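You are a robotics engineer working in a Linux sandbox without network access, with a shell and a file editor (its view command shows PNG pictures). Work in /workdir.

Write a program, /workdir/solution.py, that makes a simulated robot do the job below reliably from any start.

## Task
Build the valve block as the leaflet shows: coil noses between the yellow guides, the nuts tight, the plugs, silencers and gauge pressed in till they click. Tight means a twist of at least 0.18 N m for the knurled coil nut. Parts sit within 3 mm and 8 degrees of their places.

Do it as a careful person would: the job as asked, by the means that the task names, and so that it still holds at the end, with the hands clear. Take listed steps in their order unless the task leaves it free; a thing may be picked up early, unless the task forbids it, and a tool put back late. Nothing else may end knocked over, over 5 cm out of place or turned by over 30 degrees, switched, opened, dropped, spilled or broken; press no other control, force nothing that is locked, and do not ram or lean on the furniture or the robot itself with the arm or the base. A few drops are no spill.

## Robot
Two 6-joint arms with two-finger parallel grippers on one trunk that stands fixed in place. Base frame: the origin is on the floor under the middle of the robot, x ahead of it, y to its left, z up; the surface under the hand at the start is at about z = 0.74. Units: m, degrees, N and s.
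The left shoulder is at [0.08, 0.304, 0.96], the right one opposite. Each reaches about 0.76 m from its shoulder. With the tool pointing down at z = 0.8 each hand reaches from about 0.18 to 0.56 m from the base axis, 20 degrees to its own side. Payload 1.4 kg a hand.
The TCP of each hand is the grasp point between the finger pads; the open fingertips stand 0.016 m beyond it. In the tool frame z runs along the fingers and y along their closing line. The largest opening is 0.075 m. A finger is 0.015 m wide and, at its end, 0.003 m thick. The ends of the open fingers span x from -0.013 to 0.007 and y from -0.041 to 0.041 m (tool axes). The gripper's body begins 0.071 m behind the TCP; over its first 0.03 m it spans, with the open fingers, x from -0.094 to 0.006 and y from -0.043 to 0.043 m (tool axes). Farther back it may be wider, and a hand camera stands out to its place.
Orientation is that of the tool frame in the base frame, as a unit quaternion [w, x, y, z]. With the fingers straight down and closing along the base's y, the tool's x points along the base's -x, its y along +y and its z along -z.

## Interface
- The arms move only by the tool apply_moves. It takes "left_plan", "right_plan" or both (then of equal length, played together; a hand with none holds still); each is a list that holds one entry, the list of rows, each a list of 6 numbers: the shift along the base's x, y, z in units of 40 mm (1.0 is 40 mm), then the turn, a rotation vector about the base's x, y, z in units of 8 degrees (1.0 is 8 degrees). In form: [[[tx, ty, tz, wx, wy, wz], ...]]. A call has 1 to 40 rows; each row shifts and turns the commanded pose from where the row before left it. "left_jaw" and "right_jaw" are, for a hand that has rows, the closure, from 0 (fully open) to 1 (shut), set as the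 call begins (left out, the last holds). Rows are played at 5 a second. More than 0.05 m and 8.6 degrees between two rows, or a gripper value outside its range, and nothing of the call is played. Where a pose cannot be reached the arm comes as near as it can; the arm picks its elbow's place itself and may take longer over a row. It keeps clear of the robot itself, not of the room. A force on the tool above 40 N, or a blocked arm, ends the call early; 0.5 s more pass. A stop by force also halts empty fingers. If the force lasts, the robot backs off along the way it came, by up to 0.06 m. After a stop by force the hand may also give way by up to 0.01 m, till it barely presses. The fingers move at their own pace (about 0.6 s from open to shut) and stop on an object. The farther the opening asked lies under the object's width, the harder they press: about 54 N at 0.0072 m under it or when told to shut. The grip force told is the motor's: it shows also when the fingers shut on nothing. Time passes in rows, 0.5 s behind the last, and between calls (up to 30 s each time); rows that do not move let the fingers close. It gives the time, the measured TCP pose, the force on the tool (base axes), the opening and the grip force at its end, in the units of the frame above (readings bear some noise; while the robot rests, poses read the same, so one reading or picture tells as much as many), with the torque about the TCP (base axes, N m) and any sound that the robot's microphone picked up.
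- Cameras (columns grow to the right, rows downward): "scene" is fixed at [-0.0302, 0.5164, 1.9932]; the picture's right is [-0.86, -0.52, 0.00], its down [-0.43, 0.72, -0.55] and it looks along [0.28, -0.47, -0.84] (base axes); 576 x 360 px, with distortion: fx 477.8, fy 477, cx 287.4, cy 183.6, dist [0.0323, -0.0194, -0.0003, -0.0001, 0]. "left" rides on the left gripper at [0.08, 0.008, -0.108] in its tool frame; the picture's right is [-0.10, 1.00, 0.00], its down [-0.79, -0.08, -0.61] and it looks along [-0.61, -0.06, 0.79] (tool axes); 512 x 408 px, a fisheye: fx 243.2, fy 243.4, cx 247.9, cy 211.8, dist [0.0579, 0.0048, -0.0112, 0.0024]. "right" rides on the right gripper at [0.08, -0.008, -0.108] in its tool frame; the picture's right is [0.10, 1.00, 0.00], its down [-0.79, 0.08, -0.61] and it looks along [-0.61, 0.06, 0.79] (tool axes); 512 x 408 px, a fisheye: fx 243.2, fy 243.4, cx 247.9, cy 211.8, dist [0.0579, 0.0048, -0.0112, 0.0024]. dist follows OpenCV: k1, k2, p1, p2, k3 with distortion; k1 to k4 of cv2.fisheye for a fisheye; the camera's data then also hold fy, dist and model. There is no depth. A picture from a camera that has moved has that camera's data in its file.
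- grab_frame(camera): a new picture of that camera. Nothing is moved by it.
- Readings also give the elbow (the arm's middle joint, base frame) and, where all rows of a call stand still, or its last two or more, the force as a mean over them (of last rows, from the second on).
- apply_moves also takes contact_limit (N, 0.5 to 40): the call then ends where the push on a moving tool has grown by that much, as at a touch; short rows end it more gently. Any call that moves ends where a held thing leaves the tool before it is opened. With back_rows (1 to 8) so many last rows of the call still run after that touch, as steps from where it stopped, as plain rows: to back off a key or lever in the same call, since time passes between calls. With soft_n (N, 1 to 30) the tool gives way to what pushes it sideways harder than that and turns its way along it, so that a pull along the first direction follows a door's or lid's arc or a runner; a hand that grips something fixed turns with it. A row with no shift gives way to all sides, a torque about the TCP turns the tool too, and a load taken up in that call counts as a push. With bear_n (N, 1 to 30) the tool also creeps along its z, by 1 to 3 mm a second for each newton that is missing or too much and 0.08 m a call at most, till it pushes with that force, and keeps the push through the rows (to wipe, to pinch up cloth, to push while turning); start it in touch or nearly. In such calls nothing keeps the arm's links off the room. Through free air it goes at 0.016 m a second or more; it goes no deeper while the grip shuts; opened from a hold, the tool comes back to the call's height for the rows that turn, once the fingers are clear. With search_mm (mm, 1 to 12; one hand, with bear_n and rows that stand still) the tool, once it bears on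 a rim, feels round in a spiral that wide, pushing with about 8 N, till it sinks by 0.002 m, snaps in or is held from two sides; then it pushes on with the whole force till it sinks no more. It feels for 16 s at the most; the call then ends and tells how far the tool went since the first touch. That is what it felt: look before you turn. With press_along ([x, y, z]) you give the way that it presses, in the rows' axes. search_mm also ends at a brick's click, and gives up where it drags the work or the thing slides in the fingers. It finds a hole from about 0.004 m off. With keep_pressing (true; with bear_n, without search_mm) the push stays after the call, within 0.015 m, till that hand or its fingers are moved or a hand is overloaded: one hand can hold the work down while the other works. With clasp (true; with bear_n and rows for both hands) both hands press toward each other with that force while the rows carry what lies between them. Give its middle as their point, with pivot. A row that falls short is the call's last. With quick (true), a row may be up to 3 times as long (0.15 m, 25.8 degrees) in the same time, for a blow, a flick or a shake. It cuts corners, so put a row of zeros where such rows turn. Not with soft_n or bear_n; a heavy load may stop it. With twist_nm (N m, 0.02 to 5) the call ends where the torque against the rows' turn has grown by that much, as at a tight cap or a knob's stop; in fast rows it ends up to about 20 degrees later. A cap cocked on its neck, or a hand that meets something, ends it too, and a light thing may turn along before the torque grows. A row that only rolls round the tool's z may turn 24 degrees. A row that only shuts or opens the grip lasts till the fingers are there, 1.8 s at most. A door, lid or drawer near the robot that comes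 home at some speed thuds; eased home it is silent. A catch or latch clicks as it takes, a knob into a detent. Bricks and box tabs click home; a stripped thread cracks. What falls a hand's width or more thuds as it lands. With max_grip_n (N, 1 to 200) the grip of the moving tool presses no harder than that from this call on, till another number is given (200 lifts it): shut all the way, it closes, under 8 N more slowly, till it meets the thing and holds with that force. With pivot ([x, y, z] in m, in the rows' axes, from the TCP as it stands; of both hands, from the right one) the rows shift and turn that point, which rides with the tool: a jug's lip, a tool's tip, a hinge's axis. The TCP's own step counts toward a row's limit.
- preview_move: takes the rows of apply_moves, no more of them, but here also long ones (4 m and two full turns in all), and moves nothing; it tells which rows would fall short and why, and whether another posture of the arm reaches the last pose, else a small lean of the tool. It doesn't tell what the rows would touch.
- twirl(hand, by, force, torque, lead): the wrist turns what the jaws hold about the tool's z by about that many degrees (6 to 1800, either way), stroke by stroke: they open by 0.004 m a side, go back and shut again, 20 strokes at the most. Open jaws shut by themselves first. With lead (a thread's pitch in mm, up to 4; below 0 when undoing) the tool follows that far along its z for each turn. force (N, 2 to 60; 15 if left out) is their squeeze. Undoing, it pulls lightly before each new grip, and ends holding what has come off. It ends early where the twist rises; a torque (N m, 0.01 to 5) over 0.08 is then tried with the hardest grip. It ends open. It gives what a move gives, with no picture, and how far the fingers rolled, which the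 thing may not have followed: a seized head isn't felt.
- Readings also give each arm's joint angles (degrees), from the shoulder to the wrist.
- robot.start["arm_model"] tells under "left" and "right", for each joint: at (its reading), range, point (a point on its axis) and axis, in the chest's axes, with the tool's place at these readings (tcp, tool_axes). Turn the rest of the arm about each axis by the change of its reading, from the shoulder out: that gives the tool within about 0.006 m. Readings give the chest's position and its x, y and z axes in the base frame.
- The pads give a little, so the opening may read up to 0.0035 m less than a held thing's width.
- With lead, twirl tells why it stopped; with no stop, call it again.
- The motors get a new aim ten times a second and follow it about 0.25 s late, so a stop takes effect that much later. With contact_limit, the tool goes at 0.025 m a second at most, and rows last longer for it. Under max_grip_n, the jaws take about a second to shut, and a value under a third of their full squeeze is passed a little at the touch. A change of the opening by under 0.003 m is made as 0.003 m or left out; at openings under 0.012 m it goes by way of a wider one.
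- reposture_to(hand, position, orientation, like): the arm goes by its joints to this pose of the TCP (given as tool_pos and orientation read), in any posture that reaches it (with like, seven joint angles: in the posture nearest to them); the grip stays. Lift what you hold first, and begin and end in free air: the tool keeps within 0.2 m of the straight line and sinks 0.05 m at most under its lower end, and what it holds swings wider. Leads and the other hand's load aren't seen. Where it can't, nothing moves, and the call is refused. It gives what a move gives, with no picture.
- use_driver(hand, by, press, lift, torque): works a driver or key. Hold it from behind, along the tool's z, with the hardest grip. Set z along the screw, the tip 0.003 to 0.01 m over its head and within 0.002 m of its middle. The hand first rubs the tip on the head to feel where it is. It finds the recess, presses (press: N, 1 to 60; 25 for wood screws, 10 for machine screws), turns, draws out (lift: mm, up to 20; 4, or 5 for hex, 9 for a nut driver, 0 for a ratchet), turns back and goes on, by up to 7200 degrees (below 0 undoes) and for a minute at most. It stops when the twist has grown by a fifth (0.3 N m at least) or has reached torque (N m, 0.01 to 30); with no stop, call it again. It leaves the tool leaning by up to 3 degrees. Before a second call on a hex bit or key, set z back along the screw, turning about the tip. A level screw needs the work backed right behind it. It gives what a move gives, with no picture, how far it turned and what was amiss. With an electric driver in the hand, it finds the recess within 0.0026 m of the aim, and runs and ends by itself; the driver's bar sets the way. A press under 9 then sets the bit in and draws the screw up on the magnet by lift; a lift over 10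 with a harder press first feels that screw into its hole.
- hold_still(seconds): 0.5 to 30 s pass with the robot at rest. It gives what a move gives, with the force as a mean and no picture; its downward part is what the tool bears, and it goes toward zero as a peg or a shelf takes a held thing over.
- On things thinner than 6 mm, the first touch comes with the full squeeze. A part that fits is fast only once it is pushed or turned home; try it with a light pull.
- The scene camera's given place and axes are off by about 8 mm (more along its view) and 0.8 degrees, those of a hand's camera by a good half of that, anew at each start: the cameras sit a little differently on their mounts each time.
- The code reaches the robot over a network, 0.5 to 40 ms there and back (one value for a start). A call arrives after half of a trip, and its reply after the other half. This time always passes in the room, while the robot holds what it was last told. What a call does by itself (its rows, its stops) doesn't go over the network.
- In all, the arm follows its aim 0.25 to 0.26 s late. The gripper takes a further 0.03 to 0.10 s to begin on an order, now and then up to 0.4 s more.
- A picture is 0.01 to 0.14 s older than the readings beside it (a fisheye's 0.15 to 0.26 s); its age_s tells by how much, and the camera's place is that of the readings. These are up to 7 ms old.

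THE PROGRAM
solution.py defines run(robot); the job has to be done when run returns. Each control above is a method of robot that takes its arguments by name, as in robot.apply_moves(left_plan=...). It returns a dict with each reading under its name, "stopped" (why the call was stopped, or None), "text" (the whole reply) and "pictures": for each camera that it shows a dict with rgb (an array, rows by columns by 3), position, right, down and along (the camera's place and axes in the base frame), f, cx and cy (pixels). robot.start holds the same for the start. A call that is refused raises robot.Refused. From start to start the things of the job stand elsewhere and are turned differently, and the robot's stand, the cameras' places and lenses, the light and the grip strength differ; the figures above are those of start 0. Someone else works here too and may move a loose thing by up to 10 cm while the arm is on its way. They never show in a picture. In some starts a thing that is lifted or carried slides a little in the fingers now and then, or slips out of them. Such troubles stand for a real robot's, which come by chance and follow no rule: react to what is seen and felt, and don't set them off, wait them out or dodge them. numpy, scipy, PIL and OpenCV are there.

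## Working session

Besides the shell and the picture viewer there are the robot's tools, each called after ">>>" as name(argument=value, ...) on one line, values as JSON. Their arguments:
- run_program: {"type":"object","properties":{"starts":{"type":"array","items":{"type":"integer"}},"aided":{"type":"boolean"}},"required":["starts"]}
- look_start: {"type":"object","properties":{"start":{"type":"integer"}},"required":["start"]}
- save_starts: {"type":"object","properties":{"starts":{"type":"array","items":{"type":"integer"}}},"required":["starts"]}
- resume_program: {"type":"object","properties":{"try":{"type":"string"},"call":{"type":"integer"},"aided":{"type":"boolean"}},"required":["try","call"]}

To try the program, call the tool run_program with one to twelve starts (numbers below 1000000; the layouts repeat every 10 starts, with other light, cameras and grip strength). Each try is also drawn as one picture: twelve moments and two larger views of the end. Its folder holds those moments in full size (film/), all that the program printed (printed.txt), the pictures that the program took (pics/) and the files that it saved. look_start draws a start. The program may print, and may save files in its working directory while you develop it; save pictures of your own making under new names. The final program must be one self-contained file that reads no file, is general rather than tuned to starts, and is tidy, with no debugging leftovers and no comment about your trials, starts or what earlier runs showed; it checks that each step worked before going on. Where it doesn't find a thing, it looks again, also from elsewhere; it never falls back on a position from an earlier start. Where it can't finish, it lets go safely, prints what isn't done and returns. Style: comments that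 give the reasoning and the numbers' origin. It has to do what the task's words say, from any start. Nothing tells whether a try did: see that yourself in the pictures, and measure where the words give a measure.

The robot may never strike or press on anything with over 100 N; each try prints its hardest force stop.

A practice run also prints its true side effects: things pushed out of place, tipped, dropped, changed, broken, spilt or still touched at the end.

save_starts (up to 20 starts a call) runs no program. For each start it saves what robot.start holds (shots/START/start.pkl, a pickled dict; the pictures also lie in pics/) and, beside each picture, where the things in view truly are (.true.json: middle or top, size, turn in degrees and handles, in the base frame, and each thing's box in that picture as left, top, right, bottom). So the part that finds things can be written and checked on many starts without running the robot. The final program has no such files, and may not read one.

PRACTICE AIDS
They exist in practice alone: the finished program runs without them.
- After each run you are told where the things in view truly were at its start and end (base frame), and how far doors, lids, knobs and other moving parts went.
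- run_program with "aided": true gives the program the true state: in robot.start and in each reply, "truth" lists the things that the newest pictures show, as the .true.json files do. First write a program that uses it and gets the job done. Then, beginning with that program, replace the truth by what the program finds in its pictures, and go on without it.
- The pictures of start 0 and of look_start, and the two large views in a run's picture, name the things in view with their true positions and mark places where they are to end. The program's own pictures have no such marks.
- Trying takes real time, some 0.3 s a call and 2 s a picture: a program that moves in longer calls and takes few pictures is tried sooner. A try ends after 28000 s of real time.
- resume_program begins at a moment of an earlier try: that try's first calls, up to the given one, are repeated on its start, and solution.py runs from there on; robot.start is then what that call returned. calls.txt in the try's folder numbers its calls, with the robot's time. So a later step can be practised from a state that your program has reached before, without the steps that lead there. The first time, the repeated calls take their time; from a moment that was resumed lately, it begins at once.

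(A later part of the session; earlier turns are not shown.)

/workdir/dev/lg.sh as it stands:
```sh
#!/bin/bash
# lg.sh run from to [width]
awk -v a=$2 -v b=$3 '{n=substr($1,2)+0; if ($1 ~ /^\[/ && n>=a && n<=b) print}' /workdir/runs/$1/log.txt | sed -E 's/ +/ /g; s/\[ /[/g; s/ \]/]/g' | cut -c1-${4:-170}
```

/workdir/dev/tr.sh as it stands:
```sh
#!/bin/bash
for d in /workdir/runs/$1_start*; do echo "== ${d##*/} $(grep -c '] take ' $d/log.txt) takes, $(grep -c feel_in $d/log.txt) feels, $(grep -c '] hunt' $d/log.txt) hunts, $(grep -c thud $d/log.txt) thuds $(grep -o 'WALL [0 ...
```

>>> run_program(starts=[20,21,22,23,24,25,26,29], aided=true)

```text
start 20: the program ran to its end; ended at 1356 s after 585 calls; force stops 0; side effects: none; picture: runs/019_start20/film.png
truly, at the start (base frame, m): valve manifold middle [0.448, -0.192, 0.791], turned 7.0 degrees; solenoid coil middle [0.538, 0.142, 0.765], turned -73.0 degrees; solenoid coil middle [0.555, 0.085, 0.765], turned -73.0 degrees; solenoid coil middle [0.572, 0.027, 0.765], turned -73.0 degrees; knurled coil nut middle [0.474, 0.123, 0.758], turned -73.0 degrees; knurled coil nut middle [0.492, 0.066, 0.758], turned -73.0 degrees; knurled coil nut middle [0.509, 0.023, 0.759], turned 107.0 degrees; indicator plug middle [0.455, -0.372, 0.764], turned -90.0 degrees; indicator plug middle [0.445, -0.417, 0.764], turned -118.0 degrees; indicator plug middle [0.443, -0.496, 0.764], turned 96.0 degrees; silencer middle [0.521, -0.372, 0.773], turned -90.0 degrees; silencer middle [0.522, -0.432, 0.773], turned -90.0 degrees; pressure gauge middle [0.522, -0.492, 0.771], turned -90.0 degrees; fittings holder middle [0.492, -0.432, 0.752], turned -90.0 degrees; solenoid holder middle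 [0.526, 0.076, 0.749], turned -73.0 degrees
truly, at the end (base frame, m): valve manifold middle [0.448, -0.192, 0.791], turned 7.0 degrees; solenoid coil middle [0.388, -0.18, 0.817], turned 8.0 degrees; solenoid coil middle [0.446, -0.173, 0.817], turned 8.0 degrees; knurled coil nut middle [0.387, -0.174, 0.847], turned -16.0 degrees; knurled coil nut middle [0.444, -0.166, 0.847], turned -129.0 degrees; indicator plug middle [0.455, -0.372, 0.764], turned -90.0 degrees; indicator plug middle [0.395, -0.238, 0.795], turned -173.0 degrees; indicator plug middle [0.453, -0.23, 0.794], turned -173.0 degrees; silencer middle [0.559, -0.134, 0.796], turned 101.0 degrees; silencer middle [0.564, -0.174, 0.796], turned -5.0 degrees; pressure gauge middle [0.328, -0.186, 0.794], turned 3.0 degrees; solenoid holder middle [0.526, 0.076, 0.749], turned -73.0 degrees; fittings holder middle [0.492, -0.432, 0.752], turned -90.0 degrees
home 9

start 21: the program ran to its end; ended at 2084 s after 836 calls; force stops 0; side effects: none; picture: runs/019_start21/film.png
truly, at the start (base frame, m): valve manifold middle [0.53, 0.104, 0.791], turned 99.0 degrees; solenoid coil middle [0.598, 0.462, 0.765], turned -70.0 degrees; solenoid coil middle [0.618, 0.406, 0.765], turned -70.0 degrees; solenoid coil middle [0.639, 0.349, 0.765], turned -70.0 degrees; knurled coil nut middle [0.541, 0.462, 0.758], turned -47.0 degrees; knurled coil nut middle [0.556, 0.383, 0.758], turned -70.0 degrees; knurled coil nut middle [0.577, 0.327, 0.758], turned -70.0 degrees; indicator plug middle [0.435, -0.125, 0.764], turned -74.0 degrees; indicator plug middle [0.452, -0.182, 0.764], turned -74.0 degrees; indicator plug middle [0.469, -0.24, 0.764], turned -74.0 degrees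; silencer middle [0.498, -0.106, 0.773], turned -74.0 degrees; silencer middle [0.515, -0.163, 0.773], turned -74.0 degrees; pressure gauge middle [0.532, -0.221, 0.771], turned -74.0 degrees; fittings holder middle [0.486, -0.172, 0.752], turned -74.0 degrees; solenoid holder middle [0.59, 0.396, 0.749], turned -70.0 degrees
truly, at the end (base frame, m): valve manifold middle [0.53, 0.104, 0.791], turned 99.0 degrees; solenoid coil middle [0.598, 0.462, 0.765], turned -70.0 degrees; solenoid coil middle [0.51, 0.101, 0.817], turned 98.0 degrees; solenoid coil middle [0.519, 0.044, 0.817], turned 96.0 degrees; knurled coil nut middle [0.504, 0.1, 0.847], turned 102.0 degrees; knurled coil nut middle [0.513, 0.042, 0.847], turned 65.0 degrees; knurled coil nut middle [0.576, 0.327, 0.758], turned -70.0 degrees; indicator plug middle [0.577, 0.052, 0.795], turned -81.0 degrees; indicator plug middle [0.568, 0.11, 0.794], turned 99.0 degrees; indicator plug middle [0.469, -0.24, 0.764], turned -74.0 degrees; silencer middle [0.509, 0.22, 0.796], turned -118.0 degrees; silencer middle [0.47, 0.214, 0.796], turned -121.0 degrees; pressure gauge middle [0.526, -0.016, 0.794], turned -137.0 degrees; fittings holder middle [0.487, -0.172, 0.752], turned -74.0 degrees
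home 9

start 22: the program ran to its end; ended at 2084 s after 875 calls; force stops 1, the hardest at 40 N; side effects: none; picture: runs/019_start22/film.png
truly, at the start (base frame, m): valve manifold middle [0.439, -0.182, 0.791], turned -2.0 degrees; solenoid coil middle [0.453, 0.282, 0.765], turned -66.0 degrees; solenoid coil middle [0.477, 0.227, 0.765], turned -66.0 degrees; solenoid coil middle [0.502, 0.172, 0.765], turned -66.0 degrees; knurled coil nut middle [0.393, 0.255, 0.758], turned -66.0 degrees; knurled coil nut middle [0.403, 0.189, 0.758], turned 56.0 degrees; knurled coil nut middle [0.425, 0.133, 0.758], turned 112.0 degrees; indicator plug middle [0.432, -0.316, 0.764], turned -80.0 degrees; indicator plug middle [0.442, -0.375, 0.764], turned -80.0 degrees; indicator plug middle [0.452, -0.434, 0.764], turned -80.0 degrees; silencer middle [0.497, -0.305, 0.773], turned -80.0 degrees; silencer middle [0.507, -0.364, 0.773], turned -80.0 degrees; pressure gauge middle [0.517, -0.423, 0.771], turned -80.0 degrees; fittings holder middle [0.477, -0.369, 0.752], turned -80.0 degrees; solenoid holder middle [0.45, 0.215, 0.749], turned -66.0 degrees
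truly, at the end (base frame, m): valve manifold middle [0.439, -0.181, 0.791], turned -2.0 degrees; solenoid coil middle [0.381, -0.159, 0.817], turned -2.0 degrees; solenoid coil middle [0.478, 0.226, 0.765], turned -65.0 degrees; solenoid coil middle [0.439, -0.162, 0.817], turned -3.0 degrees; knurled coil nut middle [0.382, -0.153, 0.847], turned 81.0 degrees; knurled coil nut middle [0.403, 0.189, 0.758], turned 56.0 degrees; knurled coil nut middle [0.44, -0.155, 0.847], turned 96.0 degrees; indicator plug middle [0.437, -0.219, 0.794], turned -3.0 degrees; indicator plug middle [0.442, -0.375, 0.764], turned -80.0 degrees; indicator plug middle [0.379, -0.217, 0.795], turned 177.0 degrees; silencer middle [0.558, -0.143, 0.796], turned -140.0 degrees; silencer middle [0.557, -0.183, 0.796], turned -54.0 degrees; pressure gauge middle [0.322, -0.154, 0.794], turned 1.0 degrees; solenoid holder middle [0.45, 0.215, 0.749], turned -66.0 degrees; fittings holder middle [0.477, -0.369, 0.752], turned -80.0 degrees
home 9

start 23: the program ran to its end; ended at 1994 s after 729 calls; force stops 0; side effects: none; picture: runs/019_start23/film.png
truly, at the start (base frame, m): valve manifold middle [0.548, 0.109, 0.791], turned 94.0 degrees; solenoid coil middle [0.649, 0.446, 0.765], turned -103.0 degrees; solenoid coil middle [0.636, 0.388, 0.765], turned -103.0 degrees; solenoid coil middle [0.622, 0.329, 0.765], turned -103.0 degrees; knurled coil nut middle [0.564, 0.447, 0.758], turned -176.0 degrees; knurled coil nut middle [0.571, 0.403, 0.758], turned -103.0 degrees; knurled coil nut middle [0.558, 0.344, 0.758], turned -103.0 degrees; indicator plug middle [0.443, -0.126, 0.764], turned -77.0 degrees; indicator plug middle [0.441, -0.204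, 0.764], turned 158.0 degrees; indicator plug middle [0.469, -0.243, 0.764], turned -77.0 degrees; silencer middle [0.507, -0.112, 0.773], turned -77.0 degrees; silencer middle [0.521, -0.17, 0.773], turned -77.0 degrees; pressure gauge middle [0.534, -0.229, 0.771], turned -77.0 degrees; fittings holder middle [0.491, -0.177, 0.752], turned -77.0 degrees
truly, at the end (base frame, m): valve manifold middle [0.548, 0.109, 0.791], turned 94.0 degrees; solenoid coil middle [0.649, 0.446, 0.765], turned -103.0 degrees; solenoid coil middle [0.528, 0.108, 0.817], turned 94.0 degrees; solenoid coil middle [0.532, 0.05, 0.817], turned 95.0 degrees; knurled coil nut middle [0.564, 0.447, 0.758], turned -176.0 degrees; knurled coil nut middle [0.522, 0.107, 0.847], turned 139.0 degrees; knurled coil nut middle [0.526, 0.049, 0.847], turned 111.0 degrees; indicator plug middle [0.59, 0.053, 0.795], turned -87.0 degrees; indicator plug middle [0.586, 0.111, 0.794], turned 94.0 degrees; indicator plug middle [0.469, -0.243, 0.764], turned -77.0 degrees; silencer middle [0.58, -0.002, 0.758], turned -154.0 degrees; silencer middle [0.52, -0.17, 0.773], turned -77.0 degrees; pressure gauge middle [0.534, -0.229, 0.771], turned -77.0 degrees; fittings holder middle [0.491, -0.177, 0.752], turned -77.0 degrees; solenoid holder middle [0.606, 0.395, 0.749], turned -103.0 degrees
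Giving up: a step failed again and again
Not done: 2 of 2 silencers.
Not done: 1 of 1 gauges.
home 6

start 24: the program ran to its end; ended at 1771 s after 747 calls; force stops 0; side effects: none; picture: runs/019_start24/film.png
truly, at the start (base frame, m): valve manifold middle [0.546, -0.014, 0.791], turned -127.0 degrees; solenoid coil middle [0.544, 0.328, 0.765], turned -158.0 degrees; solenoid coil middle [0.523, 0.284, 0.765], turned -122.0 degrees; solenoid coil middle [0.491, 0.233, 0.765], turned -122.0 degrees; knurled coil nut middle [0.499, 0.369, 0.758], turned -122.0 degrees; knurled coil nut middle [0.448, 0.321, 0.758], turned 79.0 degrees; knurled coil nut middle [0.435, 0.268, 0.758], turned -122.0 degrees; indicator plug middle [0.561, -0.243, 0.764], turned -99.0 degrees; indicator plug middle [0.552, -0.302, 0.764], turned -99.0 degrees; indicator plug middle [0.543, -0.361, 0.764], turned -99.0 degrees; silencer middle [0.627, -0.253, 0.773], turned -99.0 degrees; silencer middle [0.617, -0.313, 0.773], turned -99.0 degrees; pressure gauge middle [0.608, -0.372, 0.771], turned -99.0 degrees; solenoid holder middle [0.498, 0.299, 0.749], turned -122.0 degrees; fittings holder middle [0.588, -0.308, 0.752], turned -99.0 degrees
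truly, at the end (base frame, m): valve manifold middle [0.547, -0.014, 0.791], turned -127.0 degrees; solenoid coil middle [0.544, 0.328, 0.765], turned -158.0 degrees; solenoid coil middle [0.562, -0.026, 0.817], turned -127.0 degrees; solenoid coil middle [0.597, 0.02, 0.817], turned -127.0 degrees; knurled coil nut middle [0.499, 0.369, 0.758], turned -122.0 degrees; knurled coil nut middle [0.567, -0.03, 0.847], turned 103.0 degrees; knurled coil nut middle [0.602, 0.017, 0.847], turned -135.0 degrees; indicator plug middle [0.551, 0.055, 0.795], turned 55.0 degrees; indicator plug middle [0.516, 0.009, 0.795], turned 53.0 degrees; indicator plug middle [0.543, -0.361, 0.764], turned -99.0 degrees; silencer middle [0.478, -0.11, 0.796], turned -2.0 degrees; silencer middle [0.51, -0.134, 0.796], turned -125.0 degrees; pressure gauge middle [0.635, 0.067, 0.794], turned 31.0 degrees; solenoid holder middle [0.498, 0.299, 0.749], turned -122.0 degrees; fittings holder middle [0.588, -0.307, 0.752], turned -99.0 degrees
home 9

start 25: the program ran to its end; ended at 2322 s after 818 calls; force stops 0; side effects: none; picture: runs/019_start25/film.png
truly, at the start (base frame, m): valve manifold middle [0.557, 0.02, 0.791], turned -144.0 degrees; solenoid coil middle [0.531, 0.372, 0.765], turned -64.0 degrees; solenoid coil middle [0.557, 0.318, 0.765], turned -64.0 degrees; solenoid coil middle [0.583, 0.264, 0.765], turned -64.0 degrees; knurled coil nut middle [0.471, 0.344, 0.758], turned -64.0 degrees; knurled coil nut middle [0.497, 0.29, 0.758], turned -64.0 degrees; knurled coil nut middle [0.499, 0.243, 0.758], turned 47.0 degrees; indicator plug middle [0.443, -0.22, 0.764], turned -100.0 degrees; indicator plug middle [0.423, -0.259,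 0.764], turned 97.0 degrees; indicator plug middle [0.421, -0.338, 0.764], turned -100.0 degrees; silencer middle [0.508, -0.232, 0.773], turned -100.0 degrees; silencer middle [0.497, -0.291, 0.773], turned -100.0 degrees; pressure gauge middle [0.486, -0.35, 0.771], turned -100.0 degrees; fittings holder middle [0.467, -0.285, 0.752], turned -100.0 degrees; solenoid holder middle [0.53, 0.305, 0.749], turned -64.0 degrees
truly, at the end (base frame, m): valve manifold middle [0.557, 0.02, 0.791], turned -144.0 degrees; solenoid coil middle [0.569, 0.004, 0.817], turned -143.0 degrees; solenoid coil middle [0.557, 0.318, 0.765], turned -64.0 degrees; solenoid coil middle [0.615, 0.038, 0.817], turned -143.0 degrees; knurled coil nut middle [0.619, 0.034, 0.847], turned 53.0 degrees; knurled coil nut middle [0.497, 0.29, 0.758], turned -64.0 degrees; knurled coil nut middle [0.499, 0.243, 0.758], turned 47.0 degrees; indicator plug middle [0.443, -0.22, 0.764], turned -100.0 degrees; indicator plug middle [0.423, -0.259, 0.764], turned 97.0 degrees; indicator plug middle [0.421, -0.338, 0.764], turned -100.0 degrees; silencer middle [0.508, -0.232, 0.773], turned -100.0 degrees; silencer middle [0.497, -0.291, 0.773], turned -100.0 degrees; pressure gauge middle [0.486, -0.35, 0.771], turned -100.0 degrees; fittings holder middle [0.467, -0.285, 0.752], turned -100.0 degrees; solenoid holder middle [0.53, 0.306, 0.749], turned -64.0 degrees
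Giving up: a step failed again and again
Not done: 2 of 2 nuts.
Not done: 2 of 2 plugs.
Not done: 2 of 2 silencers.
Not done: 1 of 1 gauges.
home 2

start 26: the program ran to its end; ended at 1558 s after 677 calls; force stops 0; side effects: none; picture: runs/019_start26/film.png
truly, at the start (base frame, m): valve manifold middle [0.454, -0.18, 0.791], turned 157.0 degrees; solenoid coil middle [0.565, 0.172, 0.765], turned -59.0 degrees; solenoid coil middle [0.586, 0.11, 0.765], turned -116.0 degrees; solenoid coil middle [0.627, 0.069, 0.765], turned -59.0 degrees; knurled coil nut middle [0.514, 0.153, 0.759], turned -87.0 degrees; knurled coil nut middle [0.539, 0.087, 0.758], turned -59.0 degrees; knurled coil nut middle [0.57, 0.035, 0.758], turned -59.0 degrees; indicator plug middle [0.442, -0.346, 0.764], turned 161.0 degrees; indicator plug middle [0.425, -0.403, 0.764], turned -89.0 degrees; indicator plug middle [0.426, -0.463, 0.764], turned -89.0 degrees; silencer middle [0.489, -0.342, 0.773], turned -89.0 degrees; silencer middle [0.489, -0.386, 0.773], turned -47.0 degrees; pressure gauge middle [0.492, -0.462, 0.771], turned -89.0 degrees; fittings holder middle [0.461, -0.403, 0.752], turned -89.0 degrees; solenoid holder middle [0.57, 0.105, 0.749], turned -59.0 degrees
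truly, at the end (base frame, m): valve manifold middle [0.454, -0.18, 0.791], turned 157.0 degrees; solenoid coil middle [0.5, -0.221, 0.817], turned 157.0 degrees; solenoid coil middle [0.586, 0.11, 0.765], turned -116.0 degrees; solenoid coil middle [0.446, -0.198, 0.817], turned 157.0 degrees; knurled coil nut middle [0.514, 0.153, 0.759], turned -87.0 degrees; knurled coil nut middle [0.497, -0.226, 0.847], turned -145.0 degrees; knurled coil nut middle [0.444, -0.204, 0.847], turned -4.0 degrees; indicator plug middle [0.522, -0.167, 0.795], turned 157.0 degrees; indicator plug middle [0.426, -0.463, 0.764], turned -89.0 degrees; silencer middle [0.344, -0.137, 0.796], turned -47.0 degrees; pressure gauge middle [0.554, -0.246, 0.794], turned -13.0 degrees; fittings holder middle [0.461, -0.403, 0.752], turned -89.0 degrees; solenoid holder middle [0.57, 0.105, 0.749], turned -59.0 degrees
home 9

start 29: the program ran to its end; ended at 190 s after 47 calls; force stops 0; side effects: none; picture: runs/019_start29/film.png
truly, at the start (base frame, m): valve manifold middle [0.5, -0.156, 0.791], turned 158.0 degrees; solenoid coil middle [0.572, 0.2, 0.765], turned -102.0 degrees; solenoid coil middle [0.559, 0.142, 0.765], turned -102.0 degrees; solenoid coil middle [0.546, 0.083, 0.765], turned -102.0 degrees; knurled coil nut middle [0.507, 0.214, 0.758], turned -102.0 degrees; knurled coil nut middle [0.494, 0.156, 0.758], turned -102.0 degrees; knurled coil nut middle [0.49, 0.112, 0.758], turned 72.0 degrees; indicator plug middle [0.574, -0.334, 0.764], turned -89.0 degrees; indicator plug middle [0.574, -0.394, 0.764], turned -89.0 degrees; indicator plug middle [0.575, -0.454, 0.764], turned -89.0 degrees; silencer middle [0.64, -0.333,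 0.773], turned -89.0 degrees; silencer middle [0.64, -0.393, 0.773], turned -89.0 degrees; pressure gauge middle [0.641, -0.453, 0.771], turned -89.0 degrees; solenoid holder middle [0.529, 0.148, 0.749], turned -102.0 degrees
truly, at the end (base frame, m): valve manifold middle [0.5, -0.156, 0.791], turned 158.0 degrees; solenoid coil middle [0.572, 0.2, 0.765], turned -102.0 degrees; solenoid coil middle [0.559, 0.142, 0.765], turned -102.0 degrees; solenoid coil middle [0.546, 0.083, 0.765], turned -102.0 degrees; knurled coil nut middle [0.507, 0.214, 0.758], turned -102.0 degrees; knurled coil nut middle [0.494, 0.156, 0.758], turned -102.0 degrees; knurled coil nut middle [0.49, 0.112, 0.758], turned 72.0 degrees; indicator plug middle [0.574, -0.334, 0.764], turned -89.0 degrees; indicator plug middle [0.574, -0.394, 0.764], turned -89.0 degrees; indicator plug middle [0.575, -0.454, 0.764], turned -89.0 degrees; silencer middle [0.64, -0.333, 0.773], turned -89.0 degrees; silencer middle [0.64, -0.393, 0.773], turned -89.0 degrees; pressure gauge middle [0.641, -0.453, 0.771], turned -89.0 degrees; solenoid holder middle [0.529, 0.148, 0.749], turned -102.0 degrees
Giving up: a step failed again and again
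Not done: 2 of 2 coils.
Not done: 2 of 2 nuts.
Not done: 2 of 2 plugs.
Not done: 2 of 2 silencers.
Not done: 1 of 1 gauges.
home 0
```

```bash
cd /workdir; dev/tr.sh 019 | grep -v "dropped on purpose"; grep -h WALL runs/019_*/log.txt | sed -E 's/\{.*\}//'; head -40 runs/019_start29/log.txt | cut -c1-150 | grep -v play
```

```text
== 019_start20 22 takes, 1 feels, 13 hunts, 0 thuds WALL 2378
   x6
[374 864] the silencer is not where it was 
   x2
   x3
== 019_start21 33 takes, 3 feels, 21 hunts, 0 thuds WALL 3564
   x2
[167 503] the fingers missed the coil 
   x2
[185 563] the coil is not where it was 
   x7
[785 1962] the gauge needs another grip 
== 019_start22 33 takes, 5 feels, 23 hunts, 0 thuds WALL 3597
   x5
[373 871] the part slipped out of the fingers 
[401 940] stopped in row 2 (right hand): the force on the tool passed its limit at 40 N (the readings are from
[569 1351] the plug does not click 
[661 1551] the fingers missed the silencer 
[665 1569] the silencer is not where it was 
   x2
   x2
[835 1974] the gauge needs another grip 
== 019_start23 21 takes, 0 feels, 25 hunts, 0 thuds WALL 3485
[74 236] the part slipped out of the fingers 
   x6
[516 1278] no grip brings a silencer to its place 
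   x11
[728 1971] a step failed again and again 
== 019_start24 26 takes, 5 feels, 17 hunts, 2 thuds WALL 3083
   x8
[581 1394] no grip brings a silencer to its place 
== 019_start25 8 takes, 0 feels, 14 hunts, 0 thuds WALL 3296
   x3
[200 474] the part slipped out of the fingers 
[265 654] a nut is nowhere to be seen 
   x10
[817 2319] a step failed again and again 
== 019_start26 27 takes, 2 feels, 16 hunts, 1 thuds WALL 2707
   x4
[373 954] the part slipped out of the fingers 
   x5
[614 1420] a holder has been moved 
== 019_start29 0 takes, 0 feels, 0 hunts, 0 thuds WALL 344
[22 77] a holder shows no parts 
   x3
[585 1356] WALL 2378  cpu 391.731945295 rss 265
[836 2084] WALL 3564  cpu 699.287732677 rss 327
[875 2084] WALL 3597  cpu 620.724636288 rss 398
[729 1994] WALL 3485  cpu 891.832665712 rss 900
[747 1771] WALL 3083  cpu 431.930349075 rss 483
[818 2322] WALL 3296  cpu 442.073665455 rss 360
[677 1558] WALL 2707  cpu 404.401886615 rss 321
[47 190] WALL 344  cpu 72.348530204 rss 291
[2 2] survey
[12 23] FINDHOLDER holder True [539. 153. 740.]
[12 23] FINDHOLDER holder True [ 442.8 -124.   740. ]
[12 23] take_stock
[12 23] inspect holder
[12 23] look_at  230 0
[12 23] park right
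[15 37]   look ho0.75/105 ma0.51/1099 seen 0 sh-1.00 tool [531.7 151.2 868.7]   
[15 37] FINDHOLDER holder True [538.8 158.4 740. ]
[15 37] inspect holder
[15 37] look_at  230 0
[15 37] park left
[18 59]   look so0.69/118 co0.89/119 co0.67/178 co0.76/164 nu0.82/72 nu0.85/72 nu0.81/72 ma0.47/1093 seen 0 sh-1.00 tool [ 453.5 -110.6  863.9]   
[18 59] FINDHOLDER holder False [ 450.8 -122.3  740. ]
[18 59] look_at  230 45
[20 68]   look ho1.00/7 ma0.76/1144 seen 0 sh-1.00 tool [ 440.  -121.8  863.2]   
[20 68] FINDHOLDER holder False [ 448. -126.  740.]
[20 68] look_at  230 -45
[22 77]   look ho0.48/23 ma0.80/1533 seen 0 sh-1.00 tool [ 436.3 -114.6  904.2]   
[22 77] FINDHOLDER holder True [ 442.2 -122.3  740. ]
[22 77] TROUBLE a holder shows no parts 
[22 77] recover
[24 84] take_stock
[24 84] inspect solenoid holder
[24 84] look_at  230 0
[24 84] park right
```

```bash
cd /workdir; dev/lg.sh 019_start25 186 204 200 | grep -vE "fit_part|fetch"; echo; dev/lg.sh 019_start22 388 403 200 | grep -vE "fit_part|fetch|look_at"; echo; dev/lg.sh 019_start22 545 572 200 | grep -vE "fit_part|fetch|look_at"
```

```text
[186 443] look so0.88/64 ma0.68/801 seen 1 sh0.79 foot [2.5 -3.2 24.2] lean [-0.3 1.1] yaw -0.0 ERR [-4.4 3.4 -0.3] tilt 1 TRUE [6.9 -6.4 24.5] yaw -104 grip [-0.1 -0. 29.5]
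[187 445] play l 7 foot [2.2 -1.7 11.1] lean [-0.2 0.6] yaw 0.0 F [0.5 -1. 0.5] w 24.0
[188 445] look ma0.68/816 seen 1 sh0.87 foot [2.5 -1.6 10.9] lean [-0.1 0.6] yaw 0.0 ERR [-4.2 3.5 -0.6] tilt 1 TRUE [6.7 -5. 11.5] yaw -104 grip [-0.1 0. 29.4]
[189 446] play l 4 foot [0.7 0.5 12.2] lean [0.1 -0.] yaw 0.0 F [3.9 -2.2 -0.4] w 24.0
[190 448] play l 4 foot [0.8 -0.9 10.3] lean [-0.1 0.2] yaw 0.0 F [1.8 -0.2 -0.4] w 24.0
[191 449] play l 4 foot [0.3 -1. 10.3] lean [-0.1 0.2] yaw 0.0 F [-0.6 -0.7 -1.3] w 24.0
[192 450] play l 4 foot [0.2 -1.4 10.] lean [-0.1 0.2] yaw -0.0 F [1.8 -1.4 0.1] w 24.0
[193 452] play l 4 foot [1. -2.7 10.9] lean [-0.3 0.7] yaw 0.0 F [1. 0.5 0.1] w 24.0
[193 452] press [592. 41. 860.] 4
[194 455] play l 12 foot [0.3 -0.9 8.3] lean [-0.2 -0.] yaw -0.0 F [-10.6 5.9 1.6] w 24.0
[194 455] start_nut left
[195 458] play l 12 foot [0.3 -0.5 10.2] lean [0.5 -0.] yaw -0.0 F [8.8 -3.2 0.7] w 24.0
[196 460] play l 7 foot [-0.9 4.8 17.] lean [1.2 -1.4] yaw -0.0 F [2.7 -0.9 -1.1] w 24.0
[197 461] play l 2 foot [1.2 2.5 11.8] lean [0.8 -1.] yaw 0.0 F [1.3 -1.3 0.2] w 24.0
[197 461] PULL False 6.4 foot [1.2 2.5 11.8] lean [0.8 -1.] yaw 0.0
[199 473] TEXT apply_moves stopped in row 16 (left hand): the held thing left the tool; the commanded pose is now the measured one
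[200 474] TROUBLE the part slipped out of the fingers 
[200 474] recover
[201 475] play l 1 tool [583.2 54.7 853.5] F [0.5 -0.4 -0.5] w 11.1
[202 477] play l 6 tool [583. 55.1 877.] F [-4.7 3. -1.9] w 11.1
[202 477] hunt nut
[202 477] look_at 240 0
[203 479] play l 10 tool [538.7 64.8 907.9] F [-2.1 1.6 0.1] w 74.8
[204 479] look so0.74/57 ma0.79/1463 seen 0 sh-1.00 tool [538.7 64.8 908.4] ERR [4.7 -8.8 -6.7] tilt 0 TRUE [-0.4 -1.1 6.5] yaw -162 
[204 479] examine nut 
[204 479] look_at 190 50 30

[388 908] TEXT apply_moves right hand out of reach, approached as far as the arm can: row 1 (row 1: the arm would meet the robot's body; short by 0.006 m and 8.0 degrees)
[388 908] play r 24 tool [306.3 -230.8 781.8] F [0.1 0.5 0.4] w 75.0
[389 908] look ma0.66/727 seen 0 sh-1.00 tool [306.3 -230.8 781.8] ERR [-8. 39. -39.4] tilt 5 TRUE [-0.7 -0.1 4.] yaw -179 
[390 909] TEXT apply_moves right hand out of reach, approached as far as the arm can: row 1 (row 1: the arm would meet the robot's body; short by 0.018 m and 7.0 degrees)
[390 909] play r 22 tool [306.3 -230.8 781.8] F [-0.2 -0.7 0.5] w 75.0
[391 909] look ma0.65/726 seen 0 sh-1.00 tool [306.3 -230.9 781.8] ERR [-8. 39. -39.4] tilt 5 TRUE [-0.7 -0.1 4.] yaw -179 
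[391 909] MAKEOUT 0.00 [361. -180.4 760.3] up [0. 0. 1.] ERR [-8.5 39. -39.4] tilt 5 TRUE [-0.7 -0.1 4.] yaw -179
[392 925] TEXT apply_moves right hand out of reach, approached as far as the arm can: row 1 (row 1: the arm would meet the robot's body; short by 0.024 m and 8.0 degrees)
[392 925] play r 20 tool [306.3 -231. 781.7] F [-0.3 -0.2 0.8] w 75.0
[393 925] look ma0.63/725 seen 0 sh0.00 tool [306.2 -230.9 781.6] ERR [-8.5 39. -39.4] tilt 5 TRUE [-0.7 -0.1 4.] yaw -179 
[394 931] TEXT apply_moves right hand out of reach, approached as far as the arm can: row 1 (row 1: the arm would meet the robot's body; short by 0.013 m and 7.0 degrees)
[394 931] play r 18 tool [306.2 -230.9 781.5] F [1.1 -1.3 1.6] w 75.0
[395 931] look ma0.63/725 seen 0 sh-1.00 tool [306.2 -230.8 781.6] ERR [-8.5 39. -39.4] tilt 5 TRUE [-0.7 -0.1 4.] yaw -179 
[395 931] examine plug 
[396 937] TEXT apply_moves right hand out of reach, approached as far as the arm can: row 1 (row 1: the arm would meet the robot's body; short by 0.021 m and 8.0 degrees)
[396 937] play r 20 tool [306.2 -230.8 781.6] F [0.2 0.8 0.5] w 75.0
[397 937] look ma0.65/725 seen 0 sh-1.00 tool [306.2 -230.8 781.6] ERR [-8.6 40. -39.4] tilt 8 TRUE [-0.7 -1.1 4.] yaw -180 
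[398 938] TEXT apply_moves right hand out of reach, approached as far as the arm can: row 1 (row 1: the arm would meet the robot's body; short by 0.009 m and 8.0 degrees)
[398 938] play r 16 tool [306.2 -230.8 781.6] F [-0.5 0.5 0.8] w 75.0
[399 938] look ma0.63/725 seen 0 sh-1.00 tool [306.2 -230.8 781.6] ERR [-8.6 40. -39.4] tilt 8 TRUE [-0.7 -1.1 4.] yaw -180 
[400 940] TEXT apply_moves stops so far: 1, the hardest at 40 N | stopped in row 2 (right hand): the force on the tool passed its limit at 40 N (the readings are from after the stop); the commanded po
[401 940] TEXT reposture_to stops so far: 1, the hardest at 40 N
[401 940] TROUBLE stopped in row 2 (right hand): the force on the tool passed its limit at 40 N (the readings are from after the stop); the commanded pose is now the measured one 
[401 940] recover
[402 941] TEXT apply_moves stops so far: 1, the hardest at 40 N
[402 941] play r 1 tool [310.7 -236.2 771.] F [-0.3 -0.8 0.3] w 75.0
[403 943] TEXT apply_moves stops so far: 1, the hardest at 40 N
[403 943] play r 6 tool [307.8 -235.8 798.] F [-0.3 0. -0.9] w 75.0
[403 943] hunt plug

[545 1279] TEXT apply_moves stops so far: 1, the hardest at 40 N
[545 1279] play r 4 foot [0.3 -2.4 13.1] lean [0.1 0.3] yaw 0.3 F [-0.9 -0.2 -0.6] w 21.1
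[546 1280] TEXT apply_moves stops so far: 1, the hardest at 40 N
[546 1280] play r 4 foot [0.4 -2.5 13.] lean [0.1 0.3] yaw 0.3 F [-0.4 0.1 0.] w 21.1
[547 1282] TEXT apply_moves stops so far: 1, the hardest at 40 N
[547 1282] play r 4 foot [0.1 -3. 11.2] lean [0. 0.2] yaw -0.4 F [1.6 -0.3 0.3] w 21.1
[548 1283] TEXT apply_moves stops so far: 1, the hardest at 40 N
[548 1283] play r 4 foot [-0. -2.6 11.3] lean [0. 0.2] yaw -0.2 F [1.5 -0.4 -0.2] w 21.1
[548 1283] press [425. -235. 814.] 20
[549 1287] TEXT apply_moves stops so far: 1, the hardest at 40 N
[549 1287] play r 17 foot [-1.5 2.1 7.7] lean [-0.1 -0.4] yaw 0.0 F [-0.6 -0.1 3.1] w 21.1
[549 1287] feel_in 20 4
[550 1296] TEXT apply_moves the right tool went since the first touch: [-0.0022, 0.0058, -0.0056] | stops so far: 1, the hardest at 40 N | stopped in row 3 (right hand): it sank and bears again, or is
[551 1297] TEXT reposture_to stops so far: 1, the hardest at 40 N
[551 1297] press [420. -225. 809.] 20
[552 1300] TEXT apply_moves stops so far: 1, the hardest at 40 N
[552 1300] play r 14 foot [-5.9 10.5 0.4] lean [1.7 -5.3] yaw -1.2 F [-0.5 -1.7 2.6] w 21.1
[553 1304] TEXT apply_moves stops so far: 1, the hardest at 40 N
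[553 1304] play r 13 foot [-1.3 3. 9.8] lean [0.2 -0.5] yaw -0.3 F [0.9 -0.8 -0.6] w 21.1
[554 1304] look fi0.61/28 si0.76/68 ma0.70/1022 seen 2 sh0.78 foot [-1.2 2.8 10.3] lean [0.3 -0.6] yaw -0.3 ERR [0.8 -5.2 1.3] tilt 1 TRUE [-2. 7.9 9.] yaw -1 grip [15. -0.1 25.]
[555 1305] TEXT apply_moves stops so far: 1, the hardest at 40 N
[555 1305] play r 4 foot [-0.6 4.2 10.6] lean [0.2 -0.] yaw 0.1 F [0.2 -0.6 0.3] w 21.1
[555 1305] press [425. -229. 814.] 20
[556 1309] TEXT apply_moves stops so far: 1, the hardest at 40 N
[556 1309] play r 16 foot [1. 4.1 8.] lean [-0.2 0.1] yaw -0.0 F [-0.4 -0.2 1.2] w 21.1
[556 1309] feel_in 20 4
[557 1322] TEXT apply_moves the right tool went since the first touch: [-0.0037, 0.003, -0.0064] | stops so far: 1, the hardest at 40 N | stopped in row 3 (right hand): it sank and bears again, or is 
[558 1322] TEXT reposture_to stops so far: 1, the hardest at 40 N
[558 1322] press [422. -226. 809.] 20
[559 1326] TEXT apply_moves stops so far: 1, the hardest at 40 N
[559 1326] play r 14 foot [-3.5 7.7 0.4] lean [-2.2 -5.3] yaw -1.1 F [-3.1 1.2 1.8] w 21.1
[559 1326] press [425. -233. 809.] 14
[560 1330] TEXT apply_moves stops so far: 1, the hardest at 40 N
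[560 1330] play r 17 foot [-1.5 5.7 0.] lean [0.3 -0.8] yaw 0.1 F [2.6 -0.3 1.5] w 21.1
[560 1330] press [425. -233. 809.] 20
[561 1333] TEXT apply_moves stops so far: 1, the hardest at 40 N
[561 1333] play r 15 foot [-1.7 4.6 0.4] lean [-0. -1.] yaw 0.8 F [0.2 1.5 0.7] w 21.1
[561 1333] press [425. -233. 809.] 26
[562 1337] TEXT apply_moves stops so far: 1, the hardest at 40 N
[562 1337] play r 16 foot [-1.7 4.6 0.4] lean [0.2 -1.1] yaw 0.2 F [0.9 1.1 -0.7] w 21.1
[563 1338] TEXT apply_moves stops so far: 1, the hardest at 40 N
[563 1338] play r 1 foot [-4.2 6.1 0.5] lean [0.4 -1.6] yaw 0.5 F [-0.1 0. -0.4] w 31.9
[564 1339] TEXT apply_moves stops so far: 1, the hardest at 40 N
[564 1339] play r 4 foot [-0.4 1.6 0.6] lean [0.1 -0.3] yaw 0.3 F [-0.7 0.9 -0.6] w 31.9
[565 1341] TEXT apply_moves stops so far: 1, the hardest at 40 N
[565 1341] play r 4 foot [1.2 -0.2 0.4] lean [-0.2 -0.1] yaw 0.1 F [0.3 1.1 -0.4] w 31.9
[566 1342] TEXT apply_moves stops so far: 1, the hardest at 40 N
[566 1342] play r 4 foot [0.8 -0.1 0.6] lean [0.1 -0.1] yaw -0.3 F [0.4 0.1 -0.1] w 31.9
[567 1343] TEXT apply_moves stops so far: 1, the hardest at 40 N
[567 1343] play r 1 foot [0.9 -0.2 0.8] lean [0.2 -0.1] yaw -0.1 F [-1.3 0.7 0.5] w 20.8
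[567 1343] press [425. -233. 809.] 20
[568 1346] TEXT apply_moves stops so far: 1, the hardest at 40 N
[568 1346] play r 14 foot [-0.4 -0.2 0.2] lean [0.3 -0.2] yaw -0.1 F [-1.6 0.7 2.] w 20.8
[568 1346] press [425. -233. 809.] 30
[569 1351] TEXT apply_moves stops so far: 1, the hardest at 40 N
[569 1351] play r 16 foot [-0.3 -0.4 0.1] lean [0.3 0.1] yaw 0.0 F [-3. 0.5 1.8] w 20.8
[569 1351] TROUBLE the plug does not click 
[569 1351] recover
[570 1353] TEXT apply_moves stops so far: 1, the hardest at 40 N
[570 1353] play r 10 foot [-1.9 -0.5 40.7] lean [0.6 -0.] yaw 0.1 F [-0.1 0.5 -0.7] w 20.8
[570 1353] set_aside right
[570 1353] set_down right [310. -310. 740.]
[570 1353] carry_to right [310. -310. 740.] 20
[571 1361] TEXT apply_moves stops so far: 1, the hardest at 40 N
[571 1361] play r 34 tool [305.5 -300.3 788.8] F [-0.7 0.3 0.6] w 20.8
[572 1361] look ma0.57/351 seen 1 sh0.65 tool [305.3 -299.4 789.4] ERR [-2.1 3.9 2.7] tilt 5 grip [12.2 -0.1 28.1]
[572 1361] press [303. -297. 767.] 3
```

```bash
cd /workdir && wc -l src/*.py && ls dev | head -100
```

```text
   100 src/10_geom.py
   371 src/20_vision.py
    95 src/25_search.py
    81 src/30_things.py
   133 src/40_kinematics.py
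    75 src/45_hand.py
   177 src/50_arm.py
   414 src/60_world.py
   247 src/70_plan.py
   438 src/80_job.py
  2131 total
MP.pkl
P10.pkl
PP.pkl
a1.py
ba0.py
base0.py
base1.py
build.py
dim_coil.pkl
dim_gauge.pkl
dim_nut.pkl
dim_plug.pkl
dim_silencer.pkl
dims.py
drops.py
e1.pkl
ed.py
ev.sh
fake.py
fing0.py
fing1.py
fing2.py
fits.pkl
hand.pkl
ids.txt
kin0.py
lay.py
lg.sh
lib.py
log.py
m.png
m0.png
m1.png
models.py
mont.py
mounts.pkl
picks.pkl
picks.py
src_ctx5
src_ctx6
src_ctx7
src_ctx8
sv.py
sw.py
t1.py
t10.py
t11.py
t12.py
t13.py
t14.py
t15.py
t16.py
t17.py
t18.py
t19.py
t2.py
t20.py
t21.py
t22.py
t23.py
t24.py
t25.py
t26.py
t27.py
t28.py
t29.py
t3.py
t30.py
t31.py
t32.py
t33.py
t34.py
t35.py
t36.py
t37.py
t38.py
t39.py
t4.py
t40.py
t41.py
t42.py
t43.py
t44.py
t45.py
t46.py
t47.py
t48.py
t49.py
t5.py
t50.py
t6.py
t7.py
t8.py
t9.py
tr.sh
x1.py
x2.py
x3.py
x4.py
x5.py
```

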